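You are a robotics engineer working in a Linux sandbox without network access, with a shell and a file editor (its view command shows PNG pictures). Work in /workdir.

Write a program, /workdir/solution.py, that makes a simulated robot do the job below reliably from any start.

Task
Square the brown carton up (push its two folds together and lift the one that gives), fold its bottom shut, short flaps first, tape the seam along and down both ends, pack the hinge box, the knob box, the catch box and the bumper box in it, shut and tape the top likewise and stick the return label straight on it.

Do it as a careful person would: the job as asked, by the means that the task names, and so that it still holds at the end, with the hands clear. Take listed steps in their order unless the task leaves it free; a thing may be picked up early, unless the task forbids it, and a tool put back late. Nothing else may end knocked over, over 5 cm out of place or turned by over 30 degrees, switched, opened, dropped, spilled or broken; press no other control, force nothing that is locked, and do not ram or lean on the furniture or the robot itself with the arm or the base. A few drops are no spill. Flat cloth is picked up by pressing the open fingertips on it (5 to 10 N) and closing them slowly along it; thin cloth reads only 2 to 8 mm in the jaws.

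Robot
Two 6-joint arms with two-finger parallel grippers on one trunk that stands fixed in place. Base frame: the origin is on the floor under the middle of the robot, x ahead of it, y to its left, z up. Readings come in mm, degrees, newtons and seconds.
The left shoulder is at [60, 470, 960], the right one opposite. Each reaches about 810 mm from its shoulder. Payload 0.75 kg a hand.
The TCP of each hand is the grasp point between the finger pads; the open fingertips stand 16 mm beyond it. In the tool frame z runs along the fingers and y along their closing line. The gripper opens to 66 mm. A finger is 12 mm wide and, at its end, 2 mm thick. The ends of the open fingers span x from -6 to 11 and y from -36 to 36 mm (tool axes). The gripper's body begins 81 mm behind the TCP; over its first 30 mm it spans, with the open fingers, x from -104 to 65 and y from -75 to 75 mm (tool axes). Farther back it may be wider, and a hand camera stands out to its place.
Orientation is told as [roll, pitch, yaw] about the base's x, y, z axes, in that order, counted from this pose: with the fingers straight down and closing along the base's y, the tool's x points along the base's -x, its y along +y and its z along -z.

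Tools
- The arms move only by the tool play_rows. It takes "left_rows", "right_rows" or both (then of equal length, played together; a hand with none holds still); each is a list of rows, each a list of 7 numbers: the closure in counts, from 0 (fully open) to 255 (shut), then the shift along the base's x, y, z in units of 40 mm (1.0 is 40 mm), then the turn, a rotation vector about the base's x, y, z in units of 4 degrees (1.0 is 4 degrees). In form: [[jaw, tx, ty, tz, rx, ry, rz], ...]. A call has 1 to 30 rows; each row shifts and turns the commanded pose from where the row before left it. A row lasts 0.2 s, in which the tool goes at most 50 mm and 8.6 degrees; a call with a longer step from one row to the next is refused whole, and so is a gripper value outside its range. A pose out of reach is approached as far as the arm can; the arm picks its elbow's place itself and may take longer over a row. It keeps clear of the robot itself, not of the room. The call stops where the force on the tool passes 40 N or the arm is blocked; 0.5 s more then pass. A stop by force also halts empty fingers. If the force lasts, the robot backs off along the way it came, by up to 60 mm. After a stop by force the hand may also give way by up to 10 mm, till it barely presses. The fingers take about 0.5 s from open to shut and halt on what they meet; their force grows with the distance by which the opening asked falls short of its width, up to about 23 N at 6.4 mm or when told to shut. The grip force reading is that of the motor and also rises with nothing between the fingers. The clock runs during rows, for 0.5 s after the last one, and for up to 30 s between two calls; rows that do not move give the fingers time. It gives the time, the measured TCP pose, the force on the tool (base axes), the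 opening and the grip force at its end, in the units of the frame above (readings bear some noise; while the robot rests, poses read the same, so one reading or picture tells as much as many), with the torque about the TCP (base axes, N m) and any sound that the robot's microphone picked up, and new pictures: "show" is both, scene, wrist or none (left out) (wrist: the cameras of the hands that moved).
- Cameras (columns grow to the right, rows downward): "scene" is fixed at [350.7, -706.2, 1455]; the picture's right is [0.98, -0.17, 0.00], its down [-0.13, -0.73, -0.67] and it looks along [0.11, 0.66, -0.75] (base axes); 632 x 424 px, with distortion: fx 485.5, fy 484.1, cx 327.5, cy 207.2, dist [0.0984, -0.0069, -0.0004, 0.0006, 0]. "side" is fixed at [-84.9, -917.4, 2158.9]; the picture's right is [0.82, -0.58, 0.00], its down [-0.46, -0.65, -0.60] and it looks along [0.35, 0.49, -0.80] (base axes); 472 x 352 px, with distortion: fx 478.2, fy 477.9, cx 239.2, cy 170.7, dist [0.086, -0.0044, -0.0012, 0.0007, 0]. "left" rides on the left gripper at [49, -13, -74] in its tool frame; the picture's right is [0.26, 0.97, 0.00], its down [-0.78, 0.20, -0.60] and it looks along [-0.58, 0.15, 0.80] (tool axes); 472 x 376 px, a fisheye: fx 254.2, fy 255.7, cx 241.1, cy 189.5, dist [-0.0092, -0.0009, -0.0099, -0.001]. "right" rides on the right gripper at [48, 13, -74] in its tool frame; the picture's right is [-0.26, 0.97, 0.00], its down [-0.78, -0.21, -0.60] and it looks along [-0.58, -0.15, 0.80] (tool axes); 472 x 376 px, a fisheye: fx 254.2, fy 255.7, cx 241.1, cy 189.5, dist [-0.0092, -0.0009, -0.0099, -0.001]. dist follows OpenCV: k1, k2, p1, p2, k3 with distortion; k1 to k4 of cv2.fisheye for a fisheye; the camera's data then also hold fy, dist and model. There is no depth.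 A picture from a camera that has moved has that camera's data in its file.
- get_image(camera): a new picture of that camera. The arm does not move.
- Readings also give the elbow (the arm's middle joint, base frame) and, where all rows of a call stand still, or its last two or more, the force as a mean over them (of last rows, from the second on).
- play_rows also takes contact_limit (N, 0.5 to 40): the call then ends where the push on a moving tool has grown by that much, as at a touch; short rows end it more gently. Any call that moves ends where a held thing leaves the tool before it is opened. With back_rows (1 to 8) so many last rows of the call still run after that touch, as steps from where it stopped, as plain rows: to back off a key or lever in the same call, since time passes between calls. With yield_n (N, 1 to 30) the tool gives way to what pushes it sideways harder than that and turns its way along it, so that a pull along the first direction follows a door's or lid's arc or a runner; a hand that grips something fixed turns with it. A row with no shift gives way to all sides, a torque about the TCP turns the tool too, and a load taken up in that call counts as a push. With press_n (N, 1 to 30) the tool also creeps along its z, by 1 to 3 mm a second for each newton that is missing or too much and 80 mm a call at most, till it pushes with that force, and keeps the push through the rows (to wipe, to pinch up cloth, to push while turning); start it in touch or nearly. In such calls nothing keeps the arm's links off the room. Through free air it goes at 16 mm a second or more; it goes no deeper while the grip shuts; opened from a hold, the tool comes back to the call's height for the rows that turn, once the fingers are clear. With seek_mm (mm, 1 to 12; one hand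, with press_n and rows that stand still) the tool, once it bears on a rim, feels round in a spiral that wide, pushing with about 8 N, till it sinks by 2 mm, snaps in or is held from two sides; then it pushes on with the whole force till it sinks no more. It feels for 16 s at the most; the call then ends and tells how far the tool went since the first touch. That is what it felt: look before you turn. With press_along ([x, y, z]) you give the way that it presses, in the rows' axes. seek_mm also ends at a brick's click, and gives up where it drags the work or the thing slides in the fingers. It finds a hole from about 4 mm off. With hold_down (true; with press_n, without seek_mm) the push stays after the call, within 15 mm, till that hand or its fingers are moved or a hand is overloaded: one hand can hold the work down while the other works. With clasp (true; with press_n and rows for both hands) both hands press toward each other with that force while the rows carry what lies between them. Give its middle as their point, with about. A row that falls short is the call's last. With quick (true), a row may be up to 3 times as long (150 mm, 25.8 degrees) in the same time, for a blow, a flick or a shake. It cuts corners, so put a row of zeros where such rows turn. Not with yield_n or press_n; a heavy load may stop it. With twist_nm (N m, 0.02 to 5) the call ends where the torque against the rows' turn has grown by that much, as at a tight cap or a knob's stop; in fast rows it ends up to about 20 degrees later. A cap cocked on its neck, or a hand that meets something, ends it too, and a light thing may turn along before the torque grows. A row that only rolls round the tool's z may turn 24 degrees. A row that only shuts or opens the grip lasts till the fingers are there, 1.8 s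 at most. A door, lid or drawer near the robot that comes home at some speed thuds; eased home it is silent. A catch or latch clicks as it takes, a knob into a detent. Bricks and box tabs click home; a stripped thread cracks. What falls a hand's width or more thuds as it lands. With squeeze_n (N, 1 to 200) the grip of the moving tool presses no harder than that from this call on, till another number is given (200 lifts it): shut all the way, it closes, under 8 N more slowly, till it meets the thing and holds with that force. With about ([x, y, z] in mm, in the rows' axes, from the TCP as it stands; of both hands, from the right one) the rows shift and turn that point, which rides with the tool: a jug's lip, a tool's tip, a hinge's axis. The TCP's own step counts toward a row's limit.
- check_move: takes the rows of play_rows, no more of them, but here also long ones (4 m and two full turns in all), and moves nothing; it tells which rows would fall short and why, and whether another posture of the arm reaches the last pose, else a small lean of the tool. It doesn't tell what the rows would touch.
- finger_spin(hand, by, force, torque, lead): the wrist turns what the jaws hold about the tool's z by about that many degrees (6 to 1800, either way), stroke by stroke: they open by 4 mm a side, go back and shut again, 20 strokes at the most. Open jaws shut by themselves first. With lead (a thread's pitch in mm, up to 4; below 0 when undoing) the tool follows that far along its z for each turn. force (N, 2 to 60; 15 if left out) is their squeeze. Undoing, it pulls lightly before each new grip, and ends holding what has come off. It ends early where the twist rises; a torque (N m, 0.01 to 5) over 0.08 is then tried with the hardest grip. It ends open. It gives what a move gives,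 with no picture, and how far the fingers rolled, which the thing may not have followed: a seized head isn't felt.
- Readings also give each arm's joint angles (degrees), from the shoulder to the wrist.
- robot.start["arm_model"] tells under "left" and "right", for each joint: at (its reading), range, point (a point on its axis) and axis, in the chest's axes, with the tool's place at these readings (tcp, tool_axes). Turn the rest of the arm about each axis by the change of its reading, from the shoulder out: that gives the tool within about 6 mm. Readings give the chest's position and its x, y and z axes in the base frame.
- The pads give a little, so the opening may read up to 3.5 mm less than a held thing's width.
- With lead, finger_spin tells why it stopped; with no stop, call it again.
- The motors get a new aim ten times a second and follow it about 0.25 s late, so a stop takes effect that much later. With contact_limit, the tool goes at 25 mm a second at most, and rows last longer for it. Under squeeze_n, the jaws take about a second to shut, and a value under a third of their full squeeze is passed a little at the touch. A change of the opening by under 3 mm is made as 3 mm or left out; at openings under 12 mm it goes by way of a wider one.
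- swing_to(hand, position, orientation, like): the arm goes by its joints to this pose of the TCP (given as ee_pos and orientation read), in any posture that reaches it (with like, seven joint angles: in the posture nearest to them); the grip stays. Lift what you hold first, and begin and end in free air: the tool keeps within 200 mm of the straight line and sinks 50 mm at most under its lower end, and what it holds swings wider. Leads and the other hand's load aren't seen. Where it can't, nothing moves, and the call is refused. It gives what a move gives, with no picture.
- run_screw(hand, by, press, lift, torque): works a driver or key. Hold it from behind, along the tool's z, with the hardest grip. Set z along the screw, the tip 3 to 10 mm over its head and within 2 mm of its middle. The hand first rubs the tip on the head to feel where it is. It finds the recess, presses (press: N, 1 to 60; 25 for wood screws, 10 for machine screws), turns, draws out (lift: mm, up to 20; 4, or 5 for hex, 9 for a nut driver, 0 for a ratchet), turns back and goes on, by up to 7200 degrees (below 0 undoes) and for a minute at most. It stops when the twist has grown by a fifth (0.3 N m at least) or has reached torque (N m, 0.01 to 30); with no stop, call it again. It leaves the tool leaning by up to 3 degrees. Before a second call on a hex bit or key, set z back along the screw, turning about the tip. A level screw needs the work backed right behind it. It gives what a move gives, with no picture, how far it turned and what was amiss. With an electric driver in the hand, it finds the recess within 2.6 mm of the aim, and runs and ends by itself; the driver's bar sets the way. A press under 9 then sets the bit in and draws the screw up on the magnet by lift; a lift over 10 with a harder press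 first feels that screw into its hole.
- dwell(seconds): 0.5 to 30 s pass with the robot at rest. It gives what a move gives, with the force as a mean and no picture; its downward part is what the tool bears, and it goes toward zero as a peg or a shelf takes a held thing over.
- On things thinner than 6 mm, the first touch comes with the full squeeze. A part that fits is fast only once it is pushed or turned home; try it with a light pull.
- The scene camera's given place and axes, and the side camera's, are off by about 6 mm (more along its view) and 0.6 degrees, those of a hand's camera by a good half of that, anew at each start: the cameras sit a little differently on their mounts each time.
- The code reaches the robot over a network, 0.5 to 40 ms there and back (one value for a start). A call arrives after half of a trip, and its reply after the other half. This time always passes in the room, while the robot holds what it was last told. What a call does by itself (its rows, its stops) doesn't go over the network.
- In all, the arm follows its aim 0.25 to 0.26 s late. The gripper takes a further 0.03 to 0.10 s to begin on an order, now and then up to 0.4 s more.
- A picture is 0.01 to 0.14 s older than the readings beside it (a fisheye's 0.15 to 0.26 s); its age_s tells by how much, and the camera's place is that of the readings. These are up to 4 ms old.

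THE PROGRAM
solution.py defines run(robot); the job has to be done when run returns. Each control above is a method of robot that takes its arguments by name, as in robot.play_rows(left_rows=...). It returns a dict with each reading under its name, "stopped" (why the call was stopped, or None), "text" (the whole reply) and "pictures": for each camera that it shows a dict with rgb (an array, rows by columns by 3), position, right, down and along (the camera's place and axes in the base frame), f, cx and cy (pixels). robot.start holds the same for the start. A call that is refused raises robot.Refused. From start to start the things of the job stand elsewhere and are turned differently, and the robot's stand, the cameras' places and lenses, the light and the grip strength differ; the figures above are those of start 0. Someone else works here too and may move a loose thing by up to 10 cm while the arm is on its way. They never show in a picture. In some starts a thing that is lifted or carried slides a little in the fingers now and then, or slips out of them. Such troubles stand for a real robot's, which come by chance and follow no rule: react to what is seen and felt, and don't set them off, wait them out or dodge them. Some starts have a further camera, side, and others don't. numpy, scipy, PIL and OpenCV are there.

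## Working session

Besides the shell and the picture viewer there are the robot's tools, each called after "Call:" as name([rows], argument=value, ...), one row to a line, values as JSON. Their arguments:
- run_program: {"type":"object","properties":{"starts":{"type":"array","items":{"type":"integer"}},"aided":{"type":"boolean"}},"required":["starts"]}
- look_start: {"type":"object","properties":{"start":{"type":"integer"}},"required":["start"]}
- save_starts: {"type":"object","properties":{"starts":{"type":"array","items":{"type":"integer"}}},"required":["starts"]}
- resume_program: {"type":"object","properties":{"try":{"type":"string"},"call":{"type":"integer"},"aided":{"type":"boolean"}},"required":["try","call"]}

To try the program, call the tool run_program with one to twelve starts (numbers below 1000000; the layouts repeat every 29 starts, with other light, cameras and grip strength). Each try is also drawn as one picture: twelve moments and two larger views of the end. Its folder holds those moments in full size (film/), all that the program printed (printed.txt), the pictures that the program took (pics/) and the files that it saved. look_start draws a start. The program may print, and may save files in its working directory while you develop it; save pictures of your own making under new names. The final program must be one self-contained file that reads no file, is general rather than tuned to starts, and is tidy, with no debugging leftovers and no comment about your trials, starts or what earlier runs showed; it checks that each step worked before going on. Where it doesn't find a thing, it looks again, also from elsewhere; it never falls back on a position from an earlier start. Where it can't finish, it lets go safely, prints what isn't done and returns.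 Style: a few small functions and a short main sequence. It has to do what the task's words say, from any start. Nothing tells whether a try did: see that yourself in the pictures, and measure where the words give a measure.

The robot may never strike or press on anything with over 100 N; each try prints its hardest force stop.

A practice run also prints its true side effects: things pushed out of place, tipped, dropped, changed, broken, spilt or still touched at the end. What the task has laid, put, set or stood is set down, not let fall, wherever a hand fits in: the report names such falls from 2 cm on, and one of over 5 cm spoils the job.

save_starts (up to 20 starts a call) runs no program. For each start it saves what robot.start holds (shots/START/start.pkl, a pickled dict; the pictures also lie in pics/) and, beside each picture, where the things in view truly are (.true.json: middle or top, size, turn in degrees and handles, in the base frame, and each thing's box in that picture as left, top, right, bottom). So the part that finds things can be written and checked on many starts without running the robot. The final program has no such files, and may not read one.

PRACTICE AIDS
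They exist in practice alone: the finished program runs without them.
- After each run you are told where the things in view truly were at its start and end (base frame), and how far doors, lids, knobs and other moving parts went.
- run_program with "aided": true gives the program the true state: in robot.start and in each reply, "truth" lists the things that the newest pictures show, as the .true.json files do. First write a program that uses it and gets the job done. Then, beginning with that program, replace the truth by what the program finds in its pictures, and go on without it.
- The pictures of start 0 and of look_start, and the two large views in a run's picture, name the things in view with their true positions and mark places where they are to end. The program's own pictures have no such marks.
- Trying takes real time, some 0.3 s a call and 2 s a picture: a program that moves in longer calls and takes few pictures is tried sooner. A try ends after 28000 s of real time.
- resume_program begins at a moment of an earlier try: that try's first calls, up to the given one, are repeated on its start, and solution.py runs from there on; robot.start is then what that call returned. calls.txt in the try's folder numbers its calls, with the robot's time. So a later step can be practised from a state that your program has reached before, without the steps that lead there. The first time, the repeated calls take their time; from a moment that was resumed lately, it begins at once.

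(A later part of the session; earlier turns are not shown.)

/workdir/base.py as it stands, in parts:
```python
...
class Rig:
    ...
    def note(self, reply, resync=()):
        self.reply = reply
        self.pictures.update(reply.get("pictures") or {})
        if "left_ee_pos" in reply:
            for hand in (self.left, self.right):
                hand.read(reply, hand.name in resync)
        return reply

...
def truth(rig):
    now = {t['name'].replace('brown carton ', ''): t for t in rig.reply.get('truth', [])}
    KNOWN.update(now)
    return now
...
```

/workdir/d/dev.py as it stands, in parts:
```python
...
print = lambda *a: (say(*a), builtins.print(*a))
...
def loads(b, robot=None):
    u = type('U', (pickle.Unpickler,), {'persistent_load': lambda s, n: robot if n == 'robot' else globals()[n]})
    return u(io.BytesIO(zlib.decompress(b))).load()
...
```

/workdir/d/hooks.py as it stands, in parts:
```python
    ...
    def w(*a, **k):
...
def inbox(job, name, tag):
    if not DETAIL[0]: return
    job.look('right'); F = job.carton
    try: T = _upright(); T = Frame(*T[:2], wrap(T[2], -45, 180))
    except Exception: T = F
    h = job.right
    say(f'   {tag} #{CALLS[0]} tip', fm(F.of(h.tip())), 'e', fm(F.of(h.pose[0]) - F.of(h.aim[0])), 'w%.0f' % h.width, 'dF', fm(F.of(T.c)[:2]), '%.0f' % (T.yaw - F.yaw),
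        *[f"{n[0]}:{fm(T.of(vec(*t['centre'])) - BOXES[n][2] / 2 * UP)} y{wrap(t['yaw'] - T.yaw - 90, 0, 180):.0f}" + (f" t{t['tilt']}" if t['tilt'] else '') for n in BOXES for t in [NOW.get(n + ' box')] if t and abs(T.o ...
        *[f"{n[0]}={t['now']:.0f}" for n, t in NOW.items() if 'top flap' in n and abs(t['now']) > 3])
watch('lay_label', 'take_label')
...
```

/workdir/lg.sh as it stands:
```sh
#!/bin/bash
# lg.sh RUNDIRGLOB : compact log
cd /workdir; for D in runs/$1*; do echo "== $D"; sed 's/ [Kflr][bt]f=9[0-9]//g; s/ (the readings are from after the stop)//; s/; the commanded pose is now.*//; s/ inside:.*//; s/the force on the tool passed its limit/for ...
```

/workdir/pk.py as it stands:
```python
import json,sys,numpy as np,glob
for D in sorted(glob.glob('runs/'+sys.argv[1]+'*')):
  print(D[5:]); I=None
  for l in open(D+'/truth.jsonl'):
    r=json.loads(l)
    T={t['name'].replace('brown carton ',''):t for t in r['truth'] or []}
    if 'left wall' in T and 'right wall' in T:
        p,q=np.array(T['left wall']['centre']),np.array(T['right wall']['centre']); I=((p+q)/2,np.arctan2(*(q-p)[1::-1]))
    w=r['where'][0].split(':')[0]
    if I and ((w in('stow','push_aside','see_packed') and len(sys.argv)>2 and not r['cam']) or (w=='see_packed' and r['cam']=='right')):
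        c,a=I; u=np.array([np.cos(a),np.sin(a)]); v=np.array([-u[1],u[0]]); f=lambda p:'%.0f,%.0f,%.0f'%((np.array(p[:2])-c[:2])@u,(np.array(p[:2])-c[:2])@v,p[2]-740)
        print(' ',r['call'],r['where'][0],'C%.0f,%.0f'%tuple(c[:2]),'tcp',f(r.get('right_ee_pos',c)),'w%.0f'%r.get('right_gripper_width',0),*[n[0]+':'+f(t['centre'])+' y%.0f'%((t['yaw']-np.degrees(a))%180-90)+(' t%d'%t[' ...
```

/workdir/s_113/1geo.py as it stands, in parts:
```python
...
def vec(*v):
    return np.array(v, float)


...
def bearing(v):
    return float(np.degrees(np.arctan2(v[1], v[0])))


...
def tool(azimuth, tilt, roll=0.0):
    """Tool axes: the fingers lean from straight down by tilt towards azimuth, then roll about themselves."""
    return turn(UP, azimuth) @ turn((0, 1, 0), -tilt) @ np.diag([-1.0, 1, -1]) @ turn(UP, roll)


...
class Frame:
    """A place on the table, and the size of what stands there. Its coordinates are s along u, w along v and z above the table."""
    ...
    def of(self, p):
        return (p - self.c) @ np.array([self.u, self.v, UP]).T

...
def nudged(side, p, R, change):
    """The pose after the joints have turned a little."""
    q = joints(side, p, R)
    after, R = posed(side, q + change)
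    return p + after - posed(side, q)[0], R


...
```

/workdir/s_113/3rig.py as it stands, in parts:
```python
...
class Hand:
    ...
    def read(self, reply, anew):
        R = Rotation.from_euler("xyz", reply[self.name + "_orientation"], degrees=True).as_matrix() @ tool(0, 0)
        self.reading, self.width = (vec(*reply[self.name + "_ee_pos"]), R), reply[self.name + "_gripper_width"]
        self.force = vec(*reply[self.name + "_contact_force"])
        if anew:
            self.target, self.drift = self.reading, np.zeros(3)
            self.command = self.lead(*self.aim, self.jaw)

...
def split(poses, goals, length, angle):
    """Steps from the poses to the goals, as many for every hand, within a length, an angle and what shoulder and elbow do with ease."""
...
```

View /workdir/runs/114_start14/film.png

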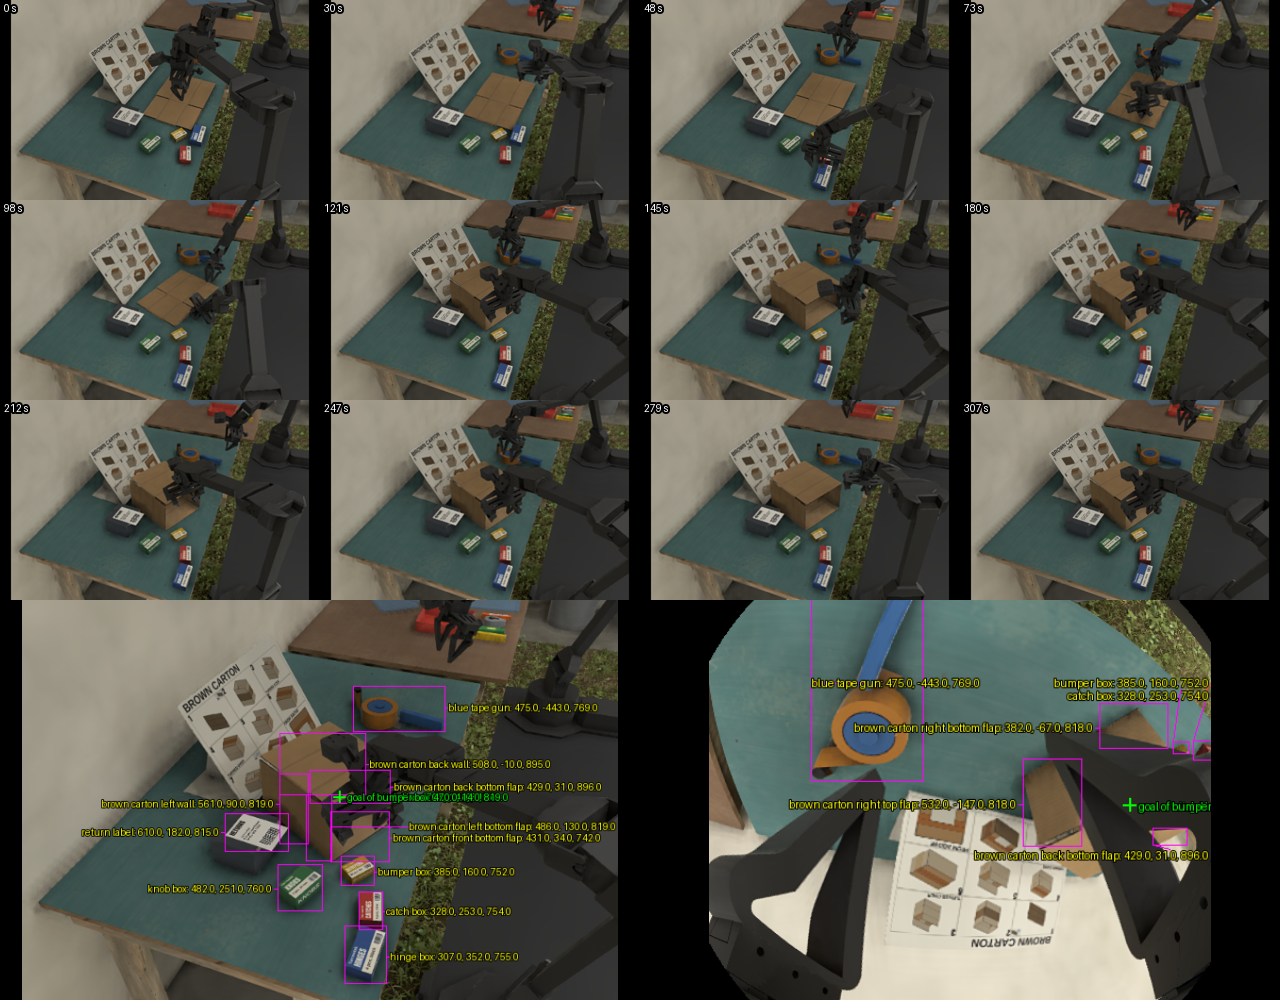

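```bash
cd /workdir; python3 - <<'E'
import json,glob,numpy as np
for D in sorted(glob.glob('runs/11[14]_start*')):
    out=[];L=[json.loads(l) for l in open(D+'/truth.jsonl')]
    for i,d in enumerate(L):
        if d['where'] and d['where'][0]=='square:22':
            T={t['name']:t for t in d['truth'] or []}
            g=[e for e in L[i:i+15] if e['truth'] and e['fn']=='get_image']
            lw=[t['now'] for e in g for t in e['truth'] if t['name'].endswith('left wall') or t['name'].endswith('right wall')][:1]
            out.append((d['call'],d['right_contact_force'],round(np.linalg.norm(d['right_contact_force'])),d['left_contact_force'],[T.get('brown carton '+k,{}).get('now') for k in ('left wall','right wall')],T.get('brown carton',{}).get('tilt'),lw))
    print(D[5:],*out)
E
W=170 ./lg.sh 114_start15 | grep -v ' rd \|held \|!! hands' | sed -n 4,70p
```

```text
111_start0 (75, [-9.9, -14.9, 15.6], 24, [0.2, 1.8, 12.5], [135.0, 135.0], 0, [91.6])
111_start1 (59, [-0.3, 0.6, 6.3], 6, [-1.1, 0.9, 15.3], [134.5, 134.5], 4, [91.3])
111_start10 (86, [-2.7, -3.8, 1.0], 5, [-0.4, -3.2, 12.3], [2.0, None], 0, [2.0]) (123, [-0.8, -2.1, 10.9], 11, [-2.1, 2.0, 17.0], [132.4, None], 2, [88.4])
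111_start11 (69, [1.0, 0.8, 8.5], 9, [0.4, -4.2, 13.7], [133.4, 133.4], 2, [91.2])
111_start2 (87, [-19.5, -21.9, 21.9], 37, [-1.1, 2.4, 14.8], [135.1, None], 0, [91.3])
111_start3 (84, [2.4, -0.5, 11.3], 12, [-0.2, -1.3, 12.2], [132.9, None], 2, [89.5])
111_start4 (120, [-10.1, -14.7, 15.1], 23, [-0.2, 0.1, 14.2], [135.0, 135.0], 0, [91.7])
111_start5 (128, [-4.2, -5.3, 14.7], 16, [-0.9, -0.8, 17.5], [134.6, None], 1, [90.9])
111_start6 (80, [-3.5, -6.3, 12.5], 14, [-0.6, 1.2, 14.6], [135.0, 135.0], 3, [91.2])
111_start7 (70, [-1.3, -6.3, 14.8], 16, [-1.8, -1.5, 13.5], [135.0, 135.0], 6, [91.7])
111_start8 (81, [-10.2, -17.0, 19.7], 28, [-2.2, 0.8, 16.2], [135.1, 135.1], 0, [91.3])
111_start9 (121, [3.3, 1.0, 10.4], 11, [-2.1, 2.4, 14.3], [133.5, 133.5], 2, [91.4])
114_start12 (59, [-10.4, -14.9, 17.8], 25, [-0.9, 1.3, 14.5], [135.1, 135.1], 2, [91.2])
114_start13 (104, [-9.5, -12.8, 14.0], 21, [-1.2, 1.8, 15.3], [135.0, 135.0], 0, [91.4])
114_start14 (58, [-4.5, -5.4, 6.7], 10, [0.5, 0.2, 3.4], [135.0, 135.0], 3, [88.5])
114_start15 (38, [-11.9, -16.3, 16.8], 26, [-0.2, 1.7, 16.1], [135.0, 135.0], 0, [91.7])
114_start16 (131, [-5.6, -7.7, 21.4], 23, [3.5, -2.0, 14.3], [128.4, 128.4], None, [91.8])
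114_start17 (69, [2.0, 0.0, 8.5], 9, [-2.4, 0.8, 14.3], [133.0, 133.0], 2, [90.4])
114_start18 (80, [-10.7, -15.2, 16.6], 25, [-2.2, 2.2, 15.5], [135.0, None], 0, [92.0])
114_start19 (76, [-10.6, -16.4, 15.9], 25, [-0.5, 3.0, 14.4], [135.0, 135.0], 0, [91.6])
114_start20 (59, [-4.5, -11.3, 15.8], 20, [-1.4, 0.2, 16.2], [135.0, None], 1, [91.7])
114_start21 (73, [-13.1, -17.8, 18.4], 29, [-0.1, 1.4, 15.8], [135.0, 135.0], 0, [91.7])
114_start22 (58, [1.1, -1.1, 6.2], 6, [-1.8, 3.1, 16.4], [132.4, 132.4], 1, [88.5])
114_start23 (75, [-2.0, -2.0, 7.9], 8, [-1.6, 1.2, 3.6], [135.0, 135.0], 3, [88.4])
[square] #41 t=88  lw=92 carton:500,-56,742 y-105
[stand_up] #59 t=116  lw=90 carton:319,-127,866 y-50 t90
[fold_short_flaps] #77 t=150  lw=88 carton:318,-125,866 y-51 t90
[fold_long_flaps] #87 t=175  Kbf=53 fbf=53 lw=88 carton:318,-122,866 y-51 t90
[take_gun] #102 t=205  Kbf=53 fbf=53 lw=88 carton:318,-122,866 y-51 t90
[lay_tape] #148 t=264  lw=87 carton:319,-121,866 y-51 t90
  #149 leave_carton:4 {'heard': 'snap'}
[put_gun] #157 t=292  lw=87 carton:319,-121,866 y-51 t90
   tape 66,66,65,62,62,62,61,59,61,59,57 | 86,88,88,86 | 23,23,26,24
[lay_down] #173 t=315  lw=87 carton:343,-103,895 y-49 t180
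[stand_up] #186 t=338  lw=87 carton:434,-25,792 y-50 t90
[open_wide] #207 t=377  ftf=-50 lw=87 carton:454,-86,792 y-50 t90
  #214 pick l catch True w43.2 ('in tool', '1,4,11', 't', 0)
[carry catch] #218 t=401  ftf=-50 lw=87 carton:454,-86,792 y-50 t90
  #225 pick r catch True w43.2 ('in tool', '14,3,8', 't', 0)
   packed catch c:1484 b:0 h:0 k:0
[pack_box catch] #243 t=443  ftf=-50 lw=87 carton:455,-87,792 y-50 t90
  #250 pick l bumper True w39.6 ('in tool', '2,-3,13', 't', 0)
[carry bumper] #254 t=467  ftf=-50 lw=87 carton:455,-87,792 y-50 t90
  #261 pick r bumper True w38.3 ('in tool', '11,3,6', 't', 1)
   packed bumper c:1516 b:892 h:0 k:0
[pack_box bumper] #276 t=503  ftf=-50 lw=87 carton:455,-88,792 y-50 t90
  #283 pick l hinge True w49.5 ('in tool', '4,-0,15', 't', 0)
[carry hinge] #287 t=524  ftf=-50 lw=87 carton:455,-88,792 y-50 t90
  #294 pick r hinge True w49.5 ('in tool', '23,3,7', 't', 0)
  #298_35 upright  403,-139,-49 err 5,0,1 0.76/105 2,103,-4,-53,-0,1
   packed hinge c:1512 b:908 h:2112 k:0
[pack_box hinge] #312 t=568  ftf=-50 lw=87 carton:454,-87,792 y-50 t90
  #319 pick l knob True w51.5 ('in tool', '2,-3,19', 't', 0)
[carry knob] #323 t=591  ftf=-50 lw=87 carton:454,-87,792 y-50 t90
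  #330 pick r knob True w51.5 ('in tool', '23,3,10', 't', 0)
  #334_39 upright  402,-138,-48 err 4,1,1 0.74/106 3,103,-3,-45,2,-1
   packed knob c:1536 b:912 h:2152 k:2376
[pack_box knob] #343 t=622  ftf=-50 lw=87 carton:454,-87,792 y-50 t90
[fold_short_flaps] #368 t=681  ftf=-50 ltf=89 lw=87 carton:433,-30,792 y-51 t90
[fold_long_flaps] #378 t=727  ftf=53 ltf=89 lw=88 carton:436,-28,792 y-50 t90
[fold_long_flaps] #388 t=752  ftf=53 ltf=89 lw=88 carton:476,5,792 y-47 t90
[fold_long_flaps] #411 t=803  ftf=53 ltf=89 lw=88 carton:471,2,792 y-51 t90
[fold_long_flaps] #434 t=852  ftf=53 ltf=89 lw=88 carton:474,6,792 y-48 t90
[fold_long_flaps] #457 t=903  ftf=53 ltf=89 lw=88 carton:474,4,792 y-47 t90
Trying again: the flaps do not stay folded.
[fold_long_flaps] #483 t=959  ftf=53 ltf=89 lw=88 carton:471,5,792 y-48 t90
[fold_long_flaps] #506 t=1009  ftf=53 ltf=89 lw=88 carton:474,2,792 y-50 t90
[fold_long_flaps] #529 t=1059  ftf=53 ltf=89 lw=88 carton:474,3,792 y-49 t90
[fold_long_flaps] #552 t=1109  ftf=53 ltf=89 lw=88 carton:476,5,792 y-51 t90
[fold_long_flaps] #575 t=1159  ftf=53 ltf=89 lw=87 carton:471,5,792 y-49 t90
[fold_long_flaps] #598 t=1209  ftf=53 ltf=89 lw=87 carton:475,5,792 y-49 t90
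Trying again: the flaps do not stay folded.
[fold_long_flaps] #624 t=1265  ftf=53 ltf=89 lw=87 carton:475,4,792 y-49 t90
[fold_long_flaps] #647 t=1314  ftf=53 ltf=89 lw=87 carton:477,6,792 y-50 t90
[fold_long_flaps] #670 t=1363  ftf=53 ltf=89 lw=87 carton:474,3,792 y-49 t90
[fold_long_flaps] #693 t=1412  Ktf=2 ftf=53 ltf=89 lw=87 carton:472,2,792 y-50 t90
[fold_long_flaps] #716 t=1461  Ktf=53 ftf=53 ltf=89 lw=87 carton:446,-17,792 y-52 t90
[take_gun] #744 t=1513  Ktf=53 ftf=53 ltf=89 lw=87 carton:434,-29,792 y-52 t90
  #761 roll:2 {'heard': 'rip, snap, rip'}
  #776 roll:2 {'heard': 'snap, rip'}
  FAILED lay_tape the tape broke
[lay_tape] #777 t=1548  lw=87 carton:434,-29,792 y-52 t90
  #778 leave_carton:4 {'heard': 'snap'}
[put_gun] #787 t=1577  Ktf=53 ftf=53 ltf=89 lw=87 carton:434,-29,792 y-52 t90
Trying again: the tape broke.
[take_gun] #807 t=1616  Ktf=53 ftf=53 ltf=89 lw=87 carton:434,-29,792 y-52 t90
  #850 roll:2 {'heard': 'rip, snap, rip'}
[lay_tape] #853 t=1675  lw=87 carton:434,-29,792 y-52 t90
  #854 leave_carton:4 {'heard': 'snap'}
[put_gun] #862 t=1703  lw=87 carton:434,-29,792 y-52 t90
   tape 64,64,62,62,61,62,60,61,59,60,58 | 82,83,80,82 | 26,28,29,29
```

```bash
cd /workdir; cat > fl.py <<'E'
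import json,sys,numpy as np
from vis import *
from scipy.spatial.transform import Rotation as Rot
r,a,b=sys.argv[1],int(sys.argv[2]),int(sys.argv[3]); F=None;K={}
for l in open(f'runs/{r}/truth.jsonl'):
    d=json.loads(l); T={t['name'].replace('brown carton ',''):t for t in d['truth'] or []}; K.update(T)
    if d['call']<a-12 or d['call']>b: continue
    G=None
    if 'left wall' in T and 'right wall' in T:
        p,q=vec(*T['left wall']['centre']),vec(*T['right wall']['centre']); G=Frame(*((p+q)/2)[:2],bearing(q-p))
    elif 'inside' in T: G=Frame(*T['inside']['top'][:2],T['inside']['yaw'])
    if d['call']<a or F is None: F=G or F; continue
    if 'left_ee_pos' not in d or d['fn']=='get_image': continue
    s=f"{d['call']} {d['where'][0][-14:]} "
    for i,h in enumerate(('left','right')):
        R=Rot.from_euler('xyz',d[h+'_orientation'],degrees=True).as_matrix()@tool(0,0); p,R=nudged(h,vec(*d[h+'_ee_pos']),R,vec(*d['cal'][i]))
        s+=f"{h[0]}: {np.round(F.of(p+16*R[:,2])).astype(int)} F{np.round(F.of(F.c+vec(*d[h+'_contact_force']))).astype(int)} "
    if G: s+=f"dF {np.round(F.of(G.c)[:2]).astype(int)} {G.yaw-F.yaw:.0f} "
    s+=' '.join(''.join(w[0] for w in n.replace('back','K').split())+f"={t['now']:.0f}" for n,t in T.items() if 'flap' in n and 2<abs(t['now'])<86 or n[:5] in('front','back ') and 'flap' in n and abs(t['now'])>2)
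    print(s)
E
python3 fl.py 114_start20 99 131; echo; python3 fl.py 114_start21 96 125 | grep long; echo; python3 fl.py 114_start15 369 388;  python3 fl.py 114_start15 402 411
```

```text
99 view_carton:1 l: [-189    9  384] F[ 6 -1  4] r: [  16 -162  406] F[0 3 4] dF [0 0] 0 
104 d_long_flaps:6 l: [  5 115 248] F[5 2 2] r: [  3 -99 236] F[0 0 3] dF [0 0] 0 
105 d_long_flaps:7 l: [  8 105 237] F[1 0 2] r: [  3 -98 231] F[0 1 2] dF [0 0] 0 
106 d_long_flaps:8 l: [  9  65 183] F[-10   9  28] r: [  5 -24 186] F[ 1 -7 21] dF [  1 -22] -1 fbf=91 Kbf=8 Ktf=-2 ftf=6
107 _long_flaps:10 l: [ 10  66 183] F[-9  7 26] r: [  5 -24 186] F[ 2 -9 20] dF [  1 -21] -1 fbf=91 Kbf=8 ftf=6
108 _long_flaps:12 l: [  8  41 252] F[ 1 -1 -3] r: [  6 -34 266] F[ 0  1 -4] dF [  0 -48] -3 Kbf=5 fbf=53
109 view_carton:1 l: [-186   11  387] F[ 6 -2  3] r: [  18 -160  406] F[ 1  2 -3] dF [  0 -48] -3 fbf=53 Kbf=5
114 carry_carton:3 l: [-155  -31  232] F[1 0 4] r: [163 -52 232] F[-1 -1  1] dF [  0 -48] -3 fbf=53 Kbf=5
115 carry_carton:4 l: [-130  -33  163] F[0 0 2] r: [137 -50 162] F[1 2 2] dF [  0 -48] -3 fbf=53 Kbf=5
116 carry_carton:5 l: [-108  -36  163] F[-12   2   0] r: [126 -48 161] F[11  3  1] dF [  5 -49] -3 fbf=53 Kbf=5
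117 carry_carton:8 l: [-108  -37  171] F[-10   1  -4] r: [126 -46 175] F[10 -1 -4] dF [  5 -48] -2 fbf=53 Kbf=5
118 carry_carton:8 l: [-107  -16  172] F[-3 -3 -2] r: [126 -19 176] F[ 6 -7 -1] dF [  6 -24] -0 fbf=53 Kbf=5
119 carry_carton:8 l: [-109    7  174] F[-1 -2 -2] r: [125   7 174] F[ 6 -7  0] dF [5 1] 1 fbf=53 Kbf=5
120 carry_carton:8 l: [-110    7  163] F[-8  0  2] r: [124   5 162] F[10  0  2] dF [3 0] 0 fbf=53 Kbf=5
121 arry_carton:12 l: [-153   13  247] F[ 0  0 -4] r: [162   7 243] F[-2 -3 -2] dF [1 2] 1 fbf=53 Kbf=5
122 view_carton:1 l: [-190   10  386] F[ 0  0 -3] r: [  14 -163  410] F[0 3 2] dF [1 2] 1 fbf=53 Kbf=5
127 d_long_flaps:6 l: [  5 115 237] F[10  2  1] r: [  4 -94 237] F[0 0 2] dF [1 2] 1 Kbf=5 fbf=53
128 d_long_flaps:7 l: [  7 111 238] F[-4  0 -1] r: [  4 -95 230] F[-1 -1  3] dF [1 2] 1 Kbf=5 fbf=53
129 d_long_flaps:8 l: [  2  39 156] F[1 1 3] r: [  7 -26 168] F[0 3 5] dF [ -4 -78] -1 Kbf=5 fbf=77
130 _long_flaps:10 l: [  2  39 154] F[-1  0  1] r: [  7 -27 166] F[-1  1  5] dF [ -5 -79] -1 Kbf=5 fbf=78
131 _long_flaps:12 l: [ 10  48 259] F[ 1  0 -3] r: [  5 -32 264] F[-1  1 -4] dF [ -3 -77] -1 Kbf=5 fbf=53

118 d_long_flaps:6 l: [  3 117 236] F[-1  0  1] r: [  3 -96 238] F[0 1 2] dF [1 0] 1 
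119 d_long_flaps:7 l: [  3 111 230] F[2 0 2] r: [  3 -93 232] F[-1  1  2] dF [1 0] 1 
120 d_long_flaps:8 l: [  0  29 183] F[-5  1 17] r: [  3 -18 183] F[ 0  1 16] dF [-1  0] 1 fbf=91 Kbf=91 ftf=2
121 _long_flaps:10 l: [  0  29 183] F[-5 -1 17] r: [  3 -18 183] F[ 1 -1 15] dF [-1  0] 1 fbf=91 Kbf=91 ftf=2
122 _long_flaps:12 l: [  5  47 266] F[-1  0 -3] r: [  4 -28 265] F[ 0  0 -3] dF [1 3] 1 fbf=53 Kbf=53

369 view_carton:1 l: [-191    3  311] F[6 0 1] r: [  19 -162  334] F[-1  4  3] dF [0 0] 0 ftf=-50 Kbf=90
374 d_long_flaps:6 l: [ -1 170 130] F[0 1 2] r: [   1 -100  163] F[0 1 3] dF [0 0] 0 ftf=-50
375 d_long_flaps:7 l: [  1 139 117] F[10  4 -2] r: [  1 -76  94] F[ 0 -5  1] dF [0 0] 0 ftf=-46
376 d_long_flaps:8 l: [  2  26 110] F[-7  0 20] r: [  2 -74  94] F[-1  0  2] dF [1 4] 1 ftf=90
377 _long_flaps:10 l: [  3  26 111] F[-5  1 19] r: [  3 -77  91] F[1 0 0] dF [2 4] 1 ftf=90
378 _long_flaps:12 l: [  3  42 187] F[ 1 -1 -3] r: [   2 -113  181] F[ 1 -1 -3] dF [2 4] 1 ftf=53
379 view_carton:1 l: [-190    4  313] F[ 5 -1  2] r: [  21 -160  334] F[ 0 -1 -4] dF [2 4] 1 ftf=53
384 d_long_flaps:6 l: [  0 116 163] F[1 0 2] r: [  6 -95 161] F[-2  1  2] dF [2 4] 1 ftf=53
385 d_long_flaps:7 l: [ 0 90 95] F[2 0 2] r: [  8 -94 156] F[0 0 3] dF [2 4] 1 ftf=53
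386 d_long_flaps:8 l: [ -1 134  92] F[-6  7  0] r: [ -1 -27 105] F[  1 -20  22] dF [ 3 49] 2 ftf=53
387 _long_flaps:10 l: [  0 135  92] F[-6  8  3] r: [ -2 -27 104] F[ -1 -19  22] dF [ 2 49] 2 ftf=53
388 _long_flaps:12 l: [  0 128 182] F[ 1 -1 -3] r: [  6 -30 190] F[ 1  0 -4] dF [ 5 56] 4 ftf=53
402 view_carton:1 l: [-193    7  311] F[ 0  0 -3] r: [  15 -161  333] F[-1  5  2] dF [0 0] 0 ftf=53
407 d_long_flaps:6 l: [ -4 114 164] F[2 1 2] r: [  1 -97 164] F[-1  1  2] dF [0 0] 0 ftf=53
408 d_long_flaps:7 l: [ 3 86 94] F[1 0 2] r: [  3 -97 156] F[-1  1  2] dF [0 0] 0 ftf=53
409 d_long_flaps:8 l: [  3 131  91] F[1 8 3] r: [ -7 -30 105] F[ -1 -15  19] dF [-3 46] -2 ftf=53
410 _long_flaps:10 l: [  3 131  91] F[1 9 2] r: [ -7 -30 105] F[ -1 -16  20] dF [-3 46] -2 ftf=53
411 _long_flaps:12 l: [  3 122 180] F[ 2  0 -4] r: [  2 -34 190] F[ 0 -1 -4] dF [ 0 51] 1 ftf=53
```

```bash
cd /workdir; W=170 ./lg.sh 114_start22 | grep -v ' rd \|held \|!! hands' | sed -n 1,62p; python3 pk.py 114_start22
```

```text
== runs/114_start22
  #21 pick l catch True w43.4 ('in tool', '3,-4,10', 't', 1)
[carry catch] #25 t=48  lw=2
[make_room] #25 t=48  lw=2
[bring_round] #47 t=88  lw=2
[square] #61 t=126  lw=88 carton:478,-16,742 y-112
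[stand_up] #79 t=152  lw=86 carton:322,-126,866 y-51 t90
[fold_short_flaps] #97 t=186  lw=88 carton:323,-125,866 y-51 t90
[fold_long_flaps] #107 t=211  Kbf=53 fbf=53 ftf=2 lw=87 carton:326,-127,866 y-49 t90
[take_gun] #122 t=241  Kbf=53 fbf=53 lw=87 carton:326,-127,866 y-49 t90
[lay_tape] #170 t=301  lw=87 carton:327,-126,866 y-49 t90
  #171 leave_carton:4 {'heard': 'snap'}
[put_gun] #179 t=330  lw=87 carton:327,-126,866 y-49 t90
   tape 43,42,37,33,31,28,27,25,27,43,49 | 85,83,84,84 | 23,24,24,27
[lay_down] #195 t=352  lw=87 carton:353,-108,895 y-49 t180
[stand_up] #208 t=375  lw=87 carton:431,-26,792 y-51 t90
[open_wide] #229 t=414  ftf=-49 lw=87 carton:452,-89,792 y-50 t90
  #236 pick l catch True w43.1 ('in tool', '-8,-1,13', 't', 0)
[carry catch] #240 t=437  ftf=-49 lw=87 carton:452,-89,792 y-50 t90
  #247 pick r catch True w43.1 ('in tool', '12,-2,8', 't', 0)
   packed catch c:1616 b:0 h:0 k:0
[pack_box catch] #265 t=481  ftf=-49 lw=87 carton:454,-91,792 y-50 t90
  #273 pick l bumper True w38.1 ('in tool', '4,2,10', 't', 1)
[carry bumper] #277 t=507  ftf=-49 lw=87 carton:454,-91,792 y-50 t90
  #285 pick r bumper False w66.1 ('in tool', '-2,46,69', 't', 90)
  #287 pick r bumper False w66.1 ('in tool', '-24,43,144', 't', 90)
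  #294 pick l bumper True w22.4 ('in tool', '4,-3,16', 't', 90)
[carry bumper] #298 t=550  ftf=-49 lw=87 carton:454,-91,792 y-50 t90
  #305 pick r bumper True w22.4 ('in tool', '12,-1,13', 't', 90)
   packed bumper c:1572 b:1988 h:0 k:0
[pack_box bumper] #320 t=586  ftf=-49 lw=87 carton:482,-123,792 y-52 t90
  #327 pick l hinge False w40.9 ('in tool', '4,-12,76', 't', 3)
[carry hinge] #328 t=601  ftf=-49 lw=87 carton:482,-123,792 y-52 t90
[pack_box hinge] #328 t=601  ftf=-49 lw=87 carton:482,-123,792 y-52 t90
  #338 pick l hinge True w49.6 ('in tool', '1,-4,15', 't', 0)
[carry hinge] #342 t=624  ftf=-49 lw=87 carton:482,-123,792 y-52 t90
  #349 pick r hinge True w49.6 ('in tool', '22,-2,4', 't', 0)
  #353_41 upright  426,-169,-51 err 2,4,2 0.79/147 3,103,2,-51,-1,-0
   packed hinge c:1616 b:1464 h:2004 k:0
[pack_box hinge] #367 t=667  ftf=-49 lw=87 carton:483,-122,792 y-52 t90
  #374 pick l knob True w51.5 ('in tool', '-5,-3,17', 't', 1)
[carry knob] #378 t=690  ftf=-49 lw=87 carton:483,-122,792 y-52 t90
  #385 pick r knob True w51.5 ('in tool', '21,-2,12', 't', 0)
  #389_45 upright  428,-169,-50 err 3,3,2 0.79/151 3,103,1,-50,-1,-1
   packed knob c:1420 b:0 h:2128 k:2760
[pack_box knob] #398 t=721  ftf=-49 lw=87 carton:484,-119,792 y-51 t90
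[fold_short_flaps] #423 t=781  ftf=-49 ltf=88 lw=88 rtf=73 carton:437,-31,792 y-52 t90
[fold_long_flaps] #433 t=827  ftf=4 ltf=88 lw=88 rtf=73 carton:409,-53,792 y-53 t90
[fold_long_flaps] #456 t=876  ftf=4 ltf=88 lw=87 rtf=74 carton:401,-52,792 y-49 t90
[fold_long_flaps] #479 t=925  ftf=4 ltf=88 lw=87 rtf=74 carton:404,-50,792 y-51 t90
[fold_long_flaps] #502 t=974  ftf=5 ltf=88 lw=87 rtf=73 carton:405,-53,792 y-51 t90
[fold_long_flaps] #525 t=1022  ftf=5 ltf=88 lw=87 rtf=74 carton:405,-54,792 y-51 t90
Trying again: the flaps do not stay folded.
[fold_long_flaps] #551 t=1077  ftf=5 ltf=88 lw=87 rtf=74 carton:405,-54,792 y-51 t90
[fold_long_flaps] #574 t=1126  ftf=5 ltf=88 lw=87 rtf=73 carton:404,-50,792 y-51 t90
[fold_long_flaps] #597 t=1174  ftf=5 ltf=88 lw=87 rtf=73 carton:404,-52,792 y-51 t90
[fold_long_flaps] #620 t=1222  ftf=5 ltf=88 lw=87 rtf=73 carton:406,-54,792 y-50 t90
[fold_long_flaps] #643 t=1270  ftf=5 ltf=88 lw=87 rtf=73 carton:408,-56,792 y-53 t90
[fold_long_flaps] #666 t=1317  ftf=5 ltf=88 lw=87 rtf=74 carton:399,-49,792 y-49 t90
Trying again: the flaps do not stay folded.
[fold_long_flaps] #692 t=1372  ftf=5 ltf=88 lw=87 rtf=73 carton:404,-50,792 y-51 t90
[fold_long_flaps] #715 t=1420  ftf=5 ltf=88 lw=87 rtf=73 carton:404,-50,792 y-50 t90
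114_start22
  263 see_packed:4 C396,-142 tcp 0,0,52 w0 c:-84,28,21 y-6
  318 see_packed:4 C424,-172 tcp 0,0,52 w0 c:-84,28,21 y-5 b:23,27,24 y3 t90
  365 see_packed:4 C425,-172 tcp 0,0,52 w0 h:-32,9,22 y1 t7 c:-90,28,21 y2 b:16,38,27 y10 t54
  396 see_packed:4 C426,-170 tcp 0,0,52 w0 h:-39,5,22 y4 k:20,22,48 y1 c:-90,27,21 y3 b:7,40,16 y4
```

```bash
cd /workdir; for s in 12 13 16 17 18 19 21; do echo "== $s"; grep -v ' rd \|   held \|!! hands\|^\[\|^== \| pick . [a-z]* True\|leave_carton' runs/114_start$s/log.txt | sed 's/; the commanded.*//; s/stopped in //' | cut -c1-140 | grep -v 'packed catch\|packed bumper\|packed hinge' | grep -v '^   shut\|^   down\|^   back\|^   off\|^   wiped'; done
```

```text
== 12
  #151 roll:2 {'heard': 'snap, rip'}
  FAILED lay_tape the tape broke
Trying again: the tape broke.
   tape 70,69,68,66,67,65,64,66,67,68,68 | 89,89,88,86 | 24,25,29,28
   packed knob c:1464 b:1068 h:2224 k:2348
  #513 roll:2 {'heard': 'rip, snap, rip, snap, rip'}
  #539 roll:2 {'heard': 'snap, rip'}
   tape 70,70,69,71,69,69,68,67,66,66,66 | 85,85,84,85 | 35,38,39,36
  #593_58 feeder  None err False 0.22/10 
   label 3,40 0.5 0.77/48
The carton is packed, taped and labelled.
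== 13
  #32 pick l catch False w65.7 ('in tool', '81,-13,77', 't', 0)
  #34 pick l catch False w65.7 ('in tool', '82,-13,147', 't', 0)
   tape 81,80,79,80,75,73,79,70,66,65,52 | 90,88,88,88 | 30,31,34,34
   packed knob c:1496 b:1056 h:2056 k:2352
  #530 roll:2 {'heard': 'rip, snap, rip'}
   tape 79,79,77,76,73,74,70,71,71,69,63 | 84,83,82,82 | 39,40,39,37
  #584_61 feeder  None err False 0.09/4 
   label 5,41 0.9 0.97/60
The carton is packed, taped and labelled.
== 16
  #22 pick l catch False w66.0 ('in tool', '16,73,79', 't', 0)
  #24 pick l catch False w66.0 ('in tool', '15,73,149', 't', 0)
  #40 STOP ['pick_box:15', 'pick_box:1'] row 4 (left hand): the held thing left the tool
  FAILED carry a move was stopped: row 4 (left hand): the held thing left the tool
  FAILED make_room a move was stopped: row 4 (left hand): the held thing left the tool
Trying again: a move was stopped: row 4 (left hand): the held thing left the tool
   tape 64,69,69,70,72,68,69,66,68,65,62 | 87,87,86,86 | 23,22,26,25
   packed knob c:1520 b:1128 h:2100 k:2324
  #530 roll:2 {'heard': 'rip, snap, rip, snap, rip'}
   tape 74,71,72,70,70,69,68,70,69,67,60 | 84,83,81,81 | 29,33,28,29
  #613_64 feeder  None err False 0.05/2 
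   label 4,35 0.7 0.86/54
The carton is packed, taped and labelled.
== 17
   tape 42,39,35,37,39,44,50,52,55,57,63 | 90,90,90,89 | 30,30,32,33
  #318 STOP ['carry:11', 'pack_box:6'] row 5 (left hand): the held thing left the tool
  FAILED carry a move was stopped: row 5 (left hand): the held thing left the tool
  FAILED pack_box a move was stopped: row 5 (left hand): the held thing left the tool
Trying again: a move was stopped: row 5 (left hand): the held thing left the tool
   packed knob c:1376 b:1244 h:2068 k:2388
  #463 roll:2 {'heard': 'rip, snap, rip'}
  #493 roll:2 {'heard': 'snap, rip'}
   tape 45,40,37,39,41,45,49,51,55,54,58 | 88,87,85,87 | 35,35,35,35
  #548_56 feeder  None err False 0.14/7 
  #571_57 upright  401,-190,-49 err 2,3,1 0.79/298 3,103,86,89,85,87
   label 5,37 -0.2 0.89/57
The carton is packed, taped and labelled.
== 18
  #32 pick l catch False w66.1 ('in tool', '94,-17,77', 't', 0)
  #34_11 box catch 534,91,203 err 15,18,90 0.78/19 
  #34 pick l catch False w66.1 ('in tool', '92,-16,149', 't', 0)
  #36 pick l catch False w66.1 ('in tool', '22,-13,144', 't', 0)
   tape 66,67,68,69,70,70,71,71,69,69,67 | 90,91,90,89 | 24,24,26,25
   packed knob c:1484 b:1048 h:2040 k:2404
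  #462 roll:2 {'heard': 'rip, snap, rip'}
  #475 roll:2 {'heard': 'snap, rip'}
  FAILED lay_tape the tape broke
Trying again: the tape broke.
  #521 roll:2 {'heard': 'rip, snap, rip'}
   tape 66,67,67,69,68,70,70,68,70,69,66 | 85,85,84,83 | 30,33,33,33
  #604_61 feeder  None err False 0.11/4 
  #626_62 upright  405,-187,-48 err 8,-1,1 0.77/253 2,103,85,89,85,89
   label 7,38 0.7 0.86/48
The carton is packed, taped and labelled.
== 19
  #111 STOP ['fold_short_flaps:14', 'shut:7'] row 3 (right hand): the held thing left the tool
   tape 81,81,80,79,75,74,70,70,65,62,50 | 91,86,86,85 | 17,21,23,25
  #267_31 upright  403,-137,-49 err 3,3,1 0.79/82 1,103,0,-55,-1,0
  #337_39 upright  405,-140,-48 err 3,3,1 0.74/79 1,103,0,-54,-1,0
  #373_43 upright  408,-143,-48 err 4,2,1 0.73/76 1,103,0,-52,-1,1
   packed knob c:1472 b:1156 h:2020 k:2424
  #433 carry_carton:3 {'right hand out of reach, approached as far as the arm can': 'row 22 (row 22: the arm is stretched; short by 5.0 mm a
  REACH ['carry_carton:3', 'line_up:7'] [64.1, 12.5, 0.0, 112.5, -48.6, 27.9, 111.8] [17.4, 63.6, 0.0, 19.7, 41.7, 103.2, -60.4]
  #434 carry_carton:4 {'right hand out of reach, approached as far as the arm can': 'row 2 (row 2: the arm is stretched; short by 15.0 mm an
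  REACH ['carry_carton:4', 'line_up:7'] [63.7, 16.3, 0.0, 112.5, -53.5, 25.4, 117.2] [17.5, 65.1, 0.0, 19.2, 41.7, 102.6, -60.6]
Trying again: a move was stopped: out of reach.
  #436 withdraw:11 {'right hand out of reach, approached as far as the arm can': 'row 1 (row 1: the arm is stretched; short by 5.0 mm and 0.
  REACH ['withdraw:11', 'persist:12'] [65.0, 7.5, 0.0, 110.1, -40.2, 33.8, 102.5] [17.4, 65.1, 0.0, 19.5, 41.7, 102.4, -61.1]
  #443 carry_carton:3 {'right hand out of reach, approached as far as the arm can': 'row 19 (row 19: the arm is stretched; short by 4.0 mm a
  REACH ['carry_carton:3', 'line_up:7'] [64.4, 11.8, 0.0, 112.3, -48.3, 28.3, 112.1] [17.4, 65.8, 0.0, 14.6, 43.0, 106.5, -57.8]
  #444 carry_carton:4 {'right hand out of reach, approached as far as the arm can': 'row 2 (row 2: joint 2 at its end (1 is at the shoulder)
  REACH ['carry_carton:4', 'line_up:7'] [64.1, 16.1, 0.0, 112.6, -57.1, 25.1, 121.8] [17.5, 68.0, 0.0, 13.5, 42.8, 105.7, -58.3]
Trying again: a move was stopped: out of reach.
  #446 withdraw:11 {'right hand out of reach, approached as far as the arm can': 'row 1 (row 1: the arm is stretched; short by 12.0 mm and 1
  REACH ['withdraw:11', 'persist:12'] [65.2, 7.0, 0.0, 112.1, -42.5, 32.2, 105.8] [17.5, 68.4, 0.0, 12.6, 42.9, 106.3, -58.1]
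  #453 carry_carton:3 {'right hand out of reach, approached as far as the arm can': 'row 22 (row 22: the arm is stretched; short by 10.0 mm 
  REACH ['carry_carton:3', 'line_up:7'] [64.1, 12.9, 0.0, 113.0, -51.4, 27.2, 115.2] [17.4, 67.1, 0.0, 14.0, 42.5, 104.8, -58.3]
  #513 roll:2 {'heard': 'rip, snap, rip'}
   tape 57,80,81,78,76,76,74,70,71,65,59 | 94,90,88,88 | 28,29,28,28
  #593_61 feeder  None err False 0.08/3 
   label 2,39 1.0 0.96/51
The carton is packed, taped and labelled.
== 21
  #14_5 box knob None err False 0.61/89 
   tape 57,57,59,61,63,65,67,68,67,66,52 | 90,87,86,87 | 20,22,24,22
  #247 STOP ['pick_box:15', 'pick_box:1'] row 4 (left hand): the held thing left the tool
  FAILED carry a move was stopped: row 4 (left hand): the held thing left the tool
  FAILED pack_box a move was stopped: row 4 (left hand): the held thing left the tool
Trying again: a move was stopped: row 4 (left hand): the held thing left the tool
  #363 STOP ['pick_box:15', 'pick_box:1'] row 4 (left hand): the held thing left the tool
  FAILED carry a move was stopped: row 4 (left hand): the held thing left the tool
  FAILED pack_box a move was stopped: row 4 (left hand): the held thing left the tool
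Trying again: a move was stopped: row 4 (left hand): the held thing left the tool
  #364 STOP ['withdraw:11', 'persist:12'] row 1 (left hand): the held thing left the tool
   packed knob c:1428 b:920 h:2028 k:2404
  #485 roll:2 {'heard': 'rip, snap, rip'}
  #515 roll:2 {'heard': 'rip, snap, rip'}
   tape 56,58,59,62,65,64,65,66,66,68,67 | 84,83,82,81 | 27,29,30,30
  #569_65 feeder  None err False 0.09/4 
   label 1,38 0.4 0.97/61
The carton is packed, taped and labelled.
```

```bash
cd /workdir; cat bx.py | head -30; python3 bx.py 114_start22 268 287 'bumper box'; python3 bx.py 114_start22 324 333 'hinge box'
```

```text
import json,sys,numpy as np,glob
D=glob.glob('runs/'+sys.argv[1])[0]; a,b=int(sys.argv[2]),int(sys.argv[3]); N=sys.argv[4].split(',')
for l in open(D+'/truth.jsonl'):
    r=json.loads(l)
    if a<=r['call']<=b:
        T={t['name']:t for t in r['truth'] or []}; f=lambda p:','.join('%.0f'%x for x in p)
        print(r['call'],r['where'][0],r['cam'] or '',*[f"{h[0]}:{f(r[h+'_ee_pos'])} w{r[h+'_gripper_width']:.0f}" for h in('left','right') if h+'_ee_pos' in r],'|',*[n[:6]+':'+f(t.get('centre') or t['top'])+' y%.0f t%s'%(t.get('yaw',0),t.get('tilt')) for n,t in T.items() if any(k in n for k in N)])
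268 hover:2  l:348,280,898 w66 r:335,-385,1017 w66 | bumper:350,277,752 y-70 t0
269 hover:3 left | bumper:350,277,752 y-70 t0
270 pick_box:10  l:349,280,809 w66 r:335,-385,1017 w66 | bumper:350,277,752 y-70 t0
271 pick_box:11  l:351,278,763 w66 r:335,-385,1017 w66 | bumper:350,277,752 y-70 t0
272 pick_box:12  l:351,278,763 w38 r:335,-385,1017 w66 | bumper:350,277,752 y-70 t0
273 pick_box:15  l:354,275,829 w38 r:335,-385,1017 w66 | bumper:354,274,818 y-70 t1
274 carry:11  l:332,82,817 w38 r:335,-385,1017 w66 | bumper:333,81,805 y-126 t0
275 carry:13  l:332,90,765 w38 r:335,-385,1017 w66 | bumper:332,89,753 y-126 t0
276 carry:14  l:332,90,764 w66 r:335,-385,1017 w66 | bumper:332,89,752 y-126 t0
277 carry:15  l:336,86,816 w66 r:334,-385,1017 w66 | bumper:332,89,752 y-126 t0
278 park:3  l:339,301,1024 w66 r:334,-385,1018 w66 | bumper:332,89,752 y-126 t0
279 hover:2  l:339,301,1024 w66 r:311,51,895 w66 | bumper:332,89,752 y-126 t0
280 hover:3 right | bumper:332,89,752 y-126 t0
281 pick_box:10  l:339,301,1024 w66 r:338,94,807 w66 | bumper:309,136,752 y-130 t0
282 pick_box:11  l:339,301,1024 w66 r:339,95,780 w66 | bumper:312,141,752 y-130 t0
283 pick_box:12  l:339,301,1024 w66 r:339,90,763 w0 | bumper:332,125,760 y-134 t90
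284 pick_box:14  l:339,301,1024 w66 r:338,89,761 w66 | bumper:316,141,760 y-166 t90
285 pick_box:15  l:339,301,1024 w66 r:339,90,826 w66 | bumper:316,141,760 y-166 t90
286 hover:2  l:339,301,1024 w66 r:310,54,890 w66 | bumper:316,141,760 y-166 t90
287 hover:3 right | bumper:316,141,760 y-166 t90
324 pick_box:10  l:409,184,816 w66 r:334,-386,1020 w66 | hinge :410,181,755 y-173 t0
325 pick_box:11  l:411,184,770 w66 r:334,-386,1020 w66 | hinge :410,181,755 y-173 t0
326 pick_box:12  l:411,184,770 w50 r:333,-386,1020 w66 | hinge :410,183,755 y-174 t0
327 pick_box:15  l:413,182,834 w41 r:333,-386,1020 w66 | hinge :412,172,757 y-172 t3
328 hover:2  l:413,183,839 w0 r:333,-386,1020 w66 | hinge :412,171,755 y-172 t0
329 withdraw:11  l:412,183,946 w66 r:333,-386,1020 w66 | hinge :412,171,755 y-172 t0
330 withdraw:10  l:412,183,947 w66 r:333,-386,1020 w66 | hinge :412,171,755 y-172 t0
331 withdraw:11  l:412,182,947 w66 r:328,-389,1044 w66 | hinge :412,171,755 y-172 t0
332 park:3  l:335,293,1021 w66 r:334,-383,1019 w66 | hinge :412,171,755 y-172 t0
333 hover:2  l:408,184,904 w66 r:334,-383,1019 w66 | hinge :412,171,755 y-172 t0
```

```bash
cd /workdir; grep -A3 -B1 'STOP' runs/114_start21/log.txt runs/114_start17/log.txt runs/114_start16/log.txt | grep -v FAILED | cut -c15-150 | grep pick; python3 bx.py 114_start21 243 252 'catch box';  python3 bx.py 114_start21 359 368 'knob box,hinge box'; python3 bx.py 114_start17 313 322 'knob box,hinge box';
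```

```text
21/log.txt:  #247 STOP ['pick_box:15', 'pick_box:1'] stopped in row 4 (left hand): the held thing left the tool; the commanded pose is n
21/log.txt:  #363 STOP ['pick_box:15', 'pick_box:1'] stopped in row 4 (left hand): the held thing left the tool; the commanded pose is n
21/log.txt-  #373 pick l knob True w51.5 ('in tool', '5,3,18', 't', 0)
21/log.txt-  #384 pick r knob True w51.5 ('in tool', '26,4,8', 't', 0)
17/log.txt-  #317 pick l hinge True w49.6 ('in tool', '-3,3,13', 't', 0)
16/log.txt:  #40 STOP ['pick_box:15', 'pick_box:1'] stopped in row 4 (left hand): the held thing left the tool; the commanded pose is no
243 hover:3 left | catch :301,339,754 y-90 t0
244 pick_box:10  l:302,340,813 w66 r:331,-382,1016 w66 | catch :301,339,754 y-90 t0
245 pick_box:11  l:300,341,769 w66 r:331,-382,1016 w66 | catch :301,339,754 y-90 t0
246 pick_box:12  l:301,341,768 w43 r:331,-382,1015 w66 | catch :300,339,754 y-90 t0
247 pick_box:15  l:303,339,835 w0 r:331,-382,1015 w66 | catch :304,338,754 y-90 t0
248 withdraw:11  l:299,339,947 w0 r:331,-382,1015 w66 | catch :304,338,754 y-90 t0
249 withdraw:10  l:299,338,948 w0 r:331,-382,1015 w66 | catch :304,338,754 y-90 t0
250 withdraw:11  l:300,338,948 w0 r:326,-385,1038 w66 | catch :304,338,754 y-90 t0
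251 park:3  l:335,298,1020 w66 r:329,-383,1016 w66 | catch :304,338,754 y-90 t0
252 hover:2  l:300,340,902 w66 r:329,-384,1015 w66 | catch :304,338,754 y-90 t0
359 hover:3 left | hinge :379,-103,762 y42 t0 knob b:344,241,760 y56 t0
360 pick_box:10  l:346,244,826 w66 r:327,-384,1014 w66 | hinge :379,-103,762 y42 t0 knob b:344,241,760 y56 t0
361 pick_box:11  l:347,243,781 w66 r:327,-384,1014 w66 | hinge :379,-103,762 y42 t0 knob b:344,241,760 y56 t0
362 pick_box:12  l:347,243,780 w52 r:327,-384,1014 w66 | hinge :379,-103,762 y42 t0 knob b:346,240,760 y56 t0
363 pick_box:15  l:347,243,846 w0 r:327,-384,1014 w66 | hinge :379,-103,762 y42 t0 knob b:341,244,760 y56 t0
364 withdraw:11  l:347,244,854 w0 r:327,-384,1014 w66 | hinge :379,-103,762 y42 t0 knob b:341,244,760 y56 t0
365 withdraw:10  l:347,244,854 w0 r:327,-384,1014 w66 | hinge :379,-103,762 y42 t0 knob b:341,244,760 y56 t0
366 withdraw:11  l:347,244,854 w0 r:323,-387,1039 w66 | hinge :379,-103,762 y42 t0 knob b:341,244,760 y56 t0
367 park:3  l:332,299,1018 w66 r:329,-383,1013 w66 | hinge :379,-103,762 y42 t0 knob b:341,244,760 y56 t0
368 hover:2  l:344,244,916 w66 r:329,-383,1012 w66 | hinge :379,-103,762 y42 t0 knob b:341,244,760 y56 t0
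313 hover:3 left | hinge :310,275,755 y-90 t0 knob b:459,246,760 y112 t0
314 pick_box:10  l:308,272,816 w66 r:340,-384,1017 w66 | hinge :310,275,755 y-90 t0 knob b:459,246,760 y112 t0
315 pick_box:11  l:309,271,772 w66 r:340,-384,1016 w66 | hinge :310,275,755 y-90 t0 knob b:459,246,760 y112 t0
316 pick_box:12  l:309,272,771 w50 r:340,-384,1016 w66 | hinge :310,275,755 y-90 t0 knob b:459,246,760 y112 t0
317 pick_box:15  l:308,270,835 w50 r:340,-384,1016 w66 | hinge :310,275,819 y-90 t0 knob b:459,246,760 y112 t0
318 carry:11  l:322,237,867 w0 r:340,-384,1016 w66 | hinge :306,267,755 y-79 t0 knob b:459,246,760 y112 t0
319 withdraw:11  l:320,237,948 w0 r:340,-384,1016 w66 | hinge :306,267,755 y-79 t0 knob b:459,246,760 y112 t0
320 withdraw:10  l:320,237,948 w0 r:340,-384,1016 w66 | hinge :306,267,755 y-79 t0 knob b:459,246,760 y112 t0
321 withdraw:11  l:320,237,949 w0 r:335,-387,1041 w66 | hinge :306,267,755 y-79 t0 knob b:459,246,760 y112 t0
322 park:3  l:338,293,1025 w66 r:340,-384,1016 w66 | hinge :306,267,755 y-79 t0 knob b:459,246,760 y112 t0
```

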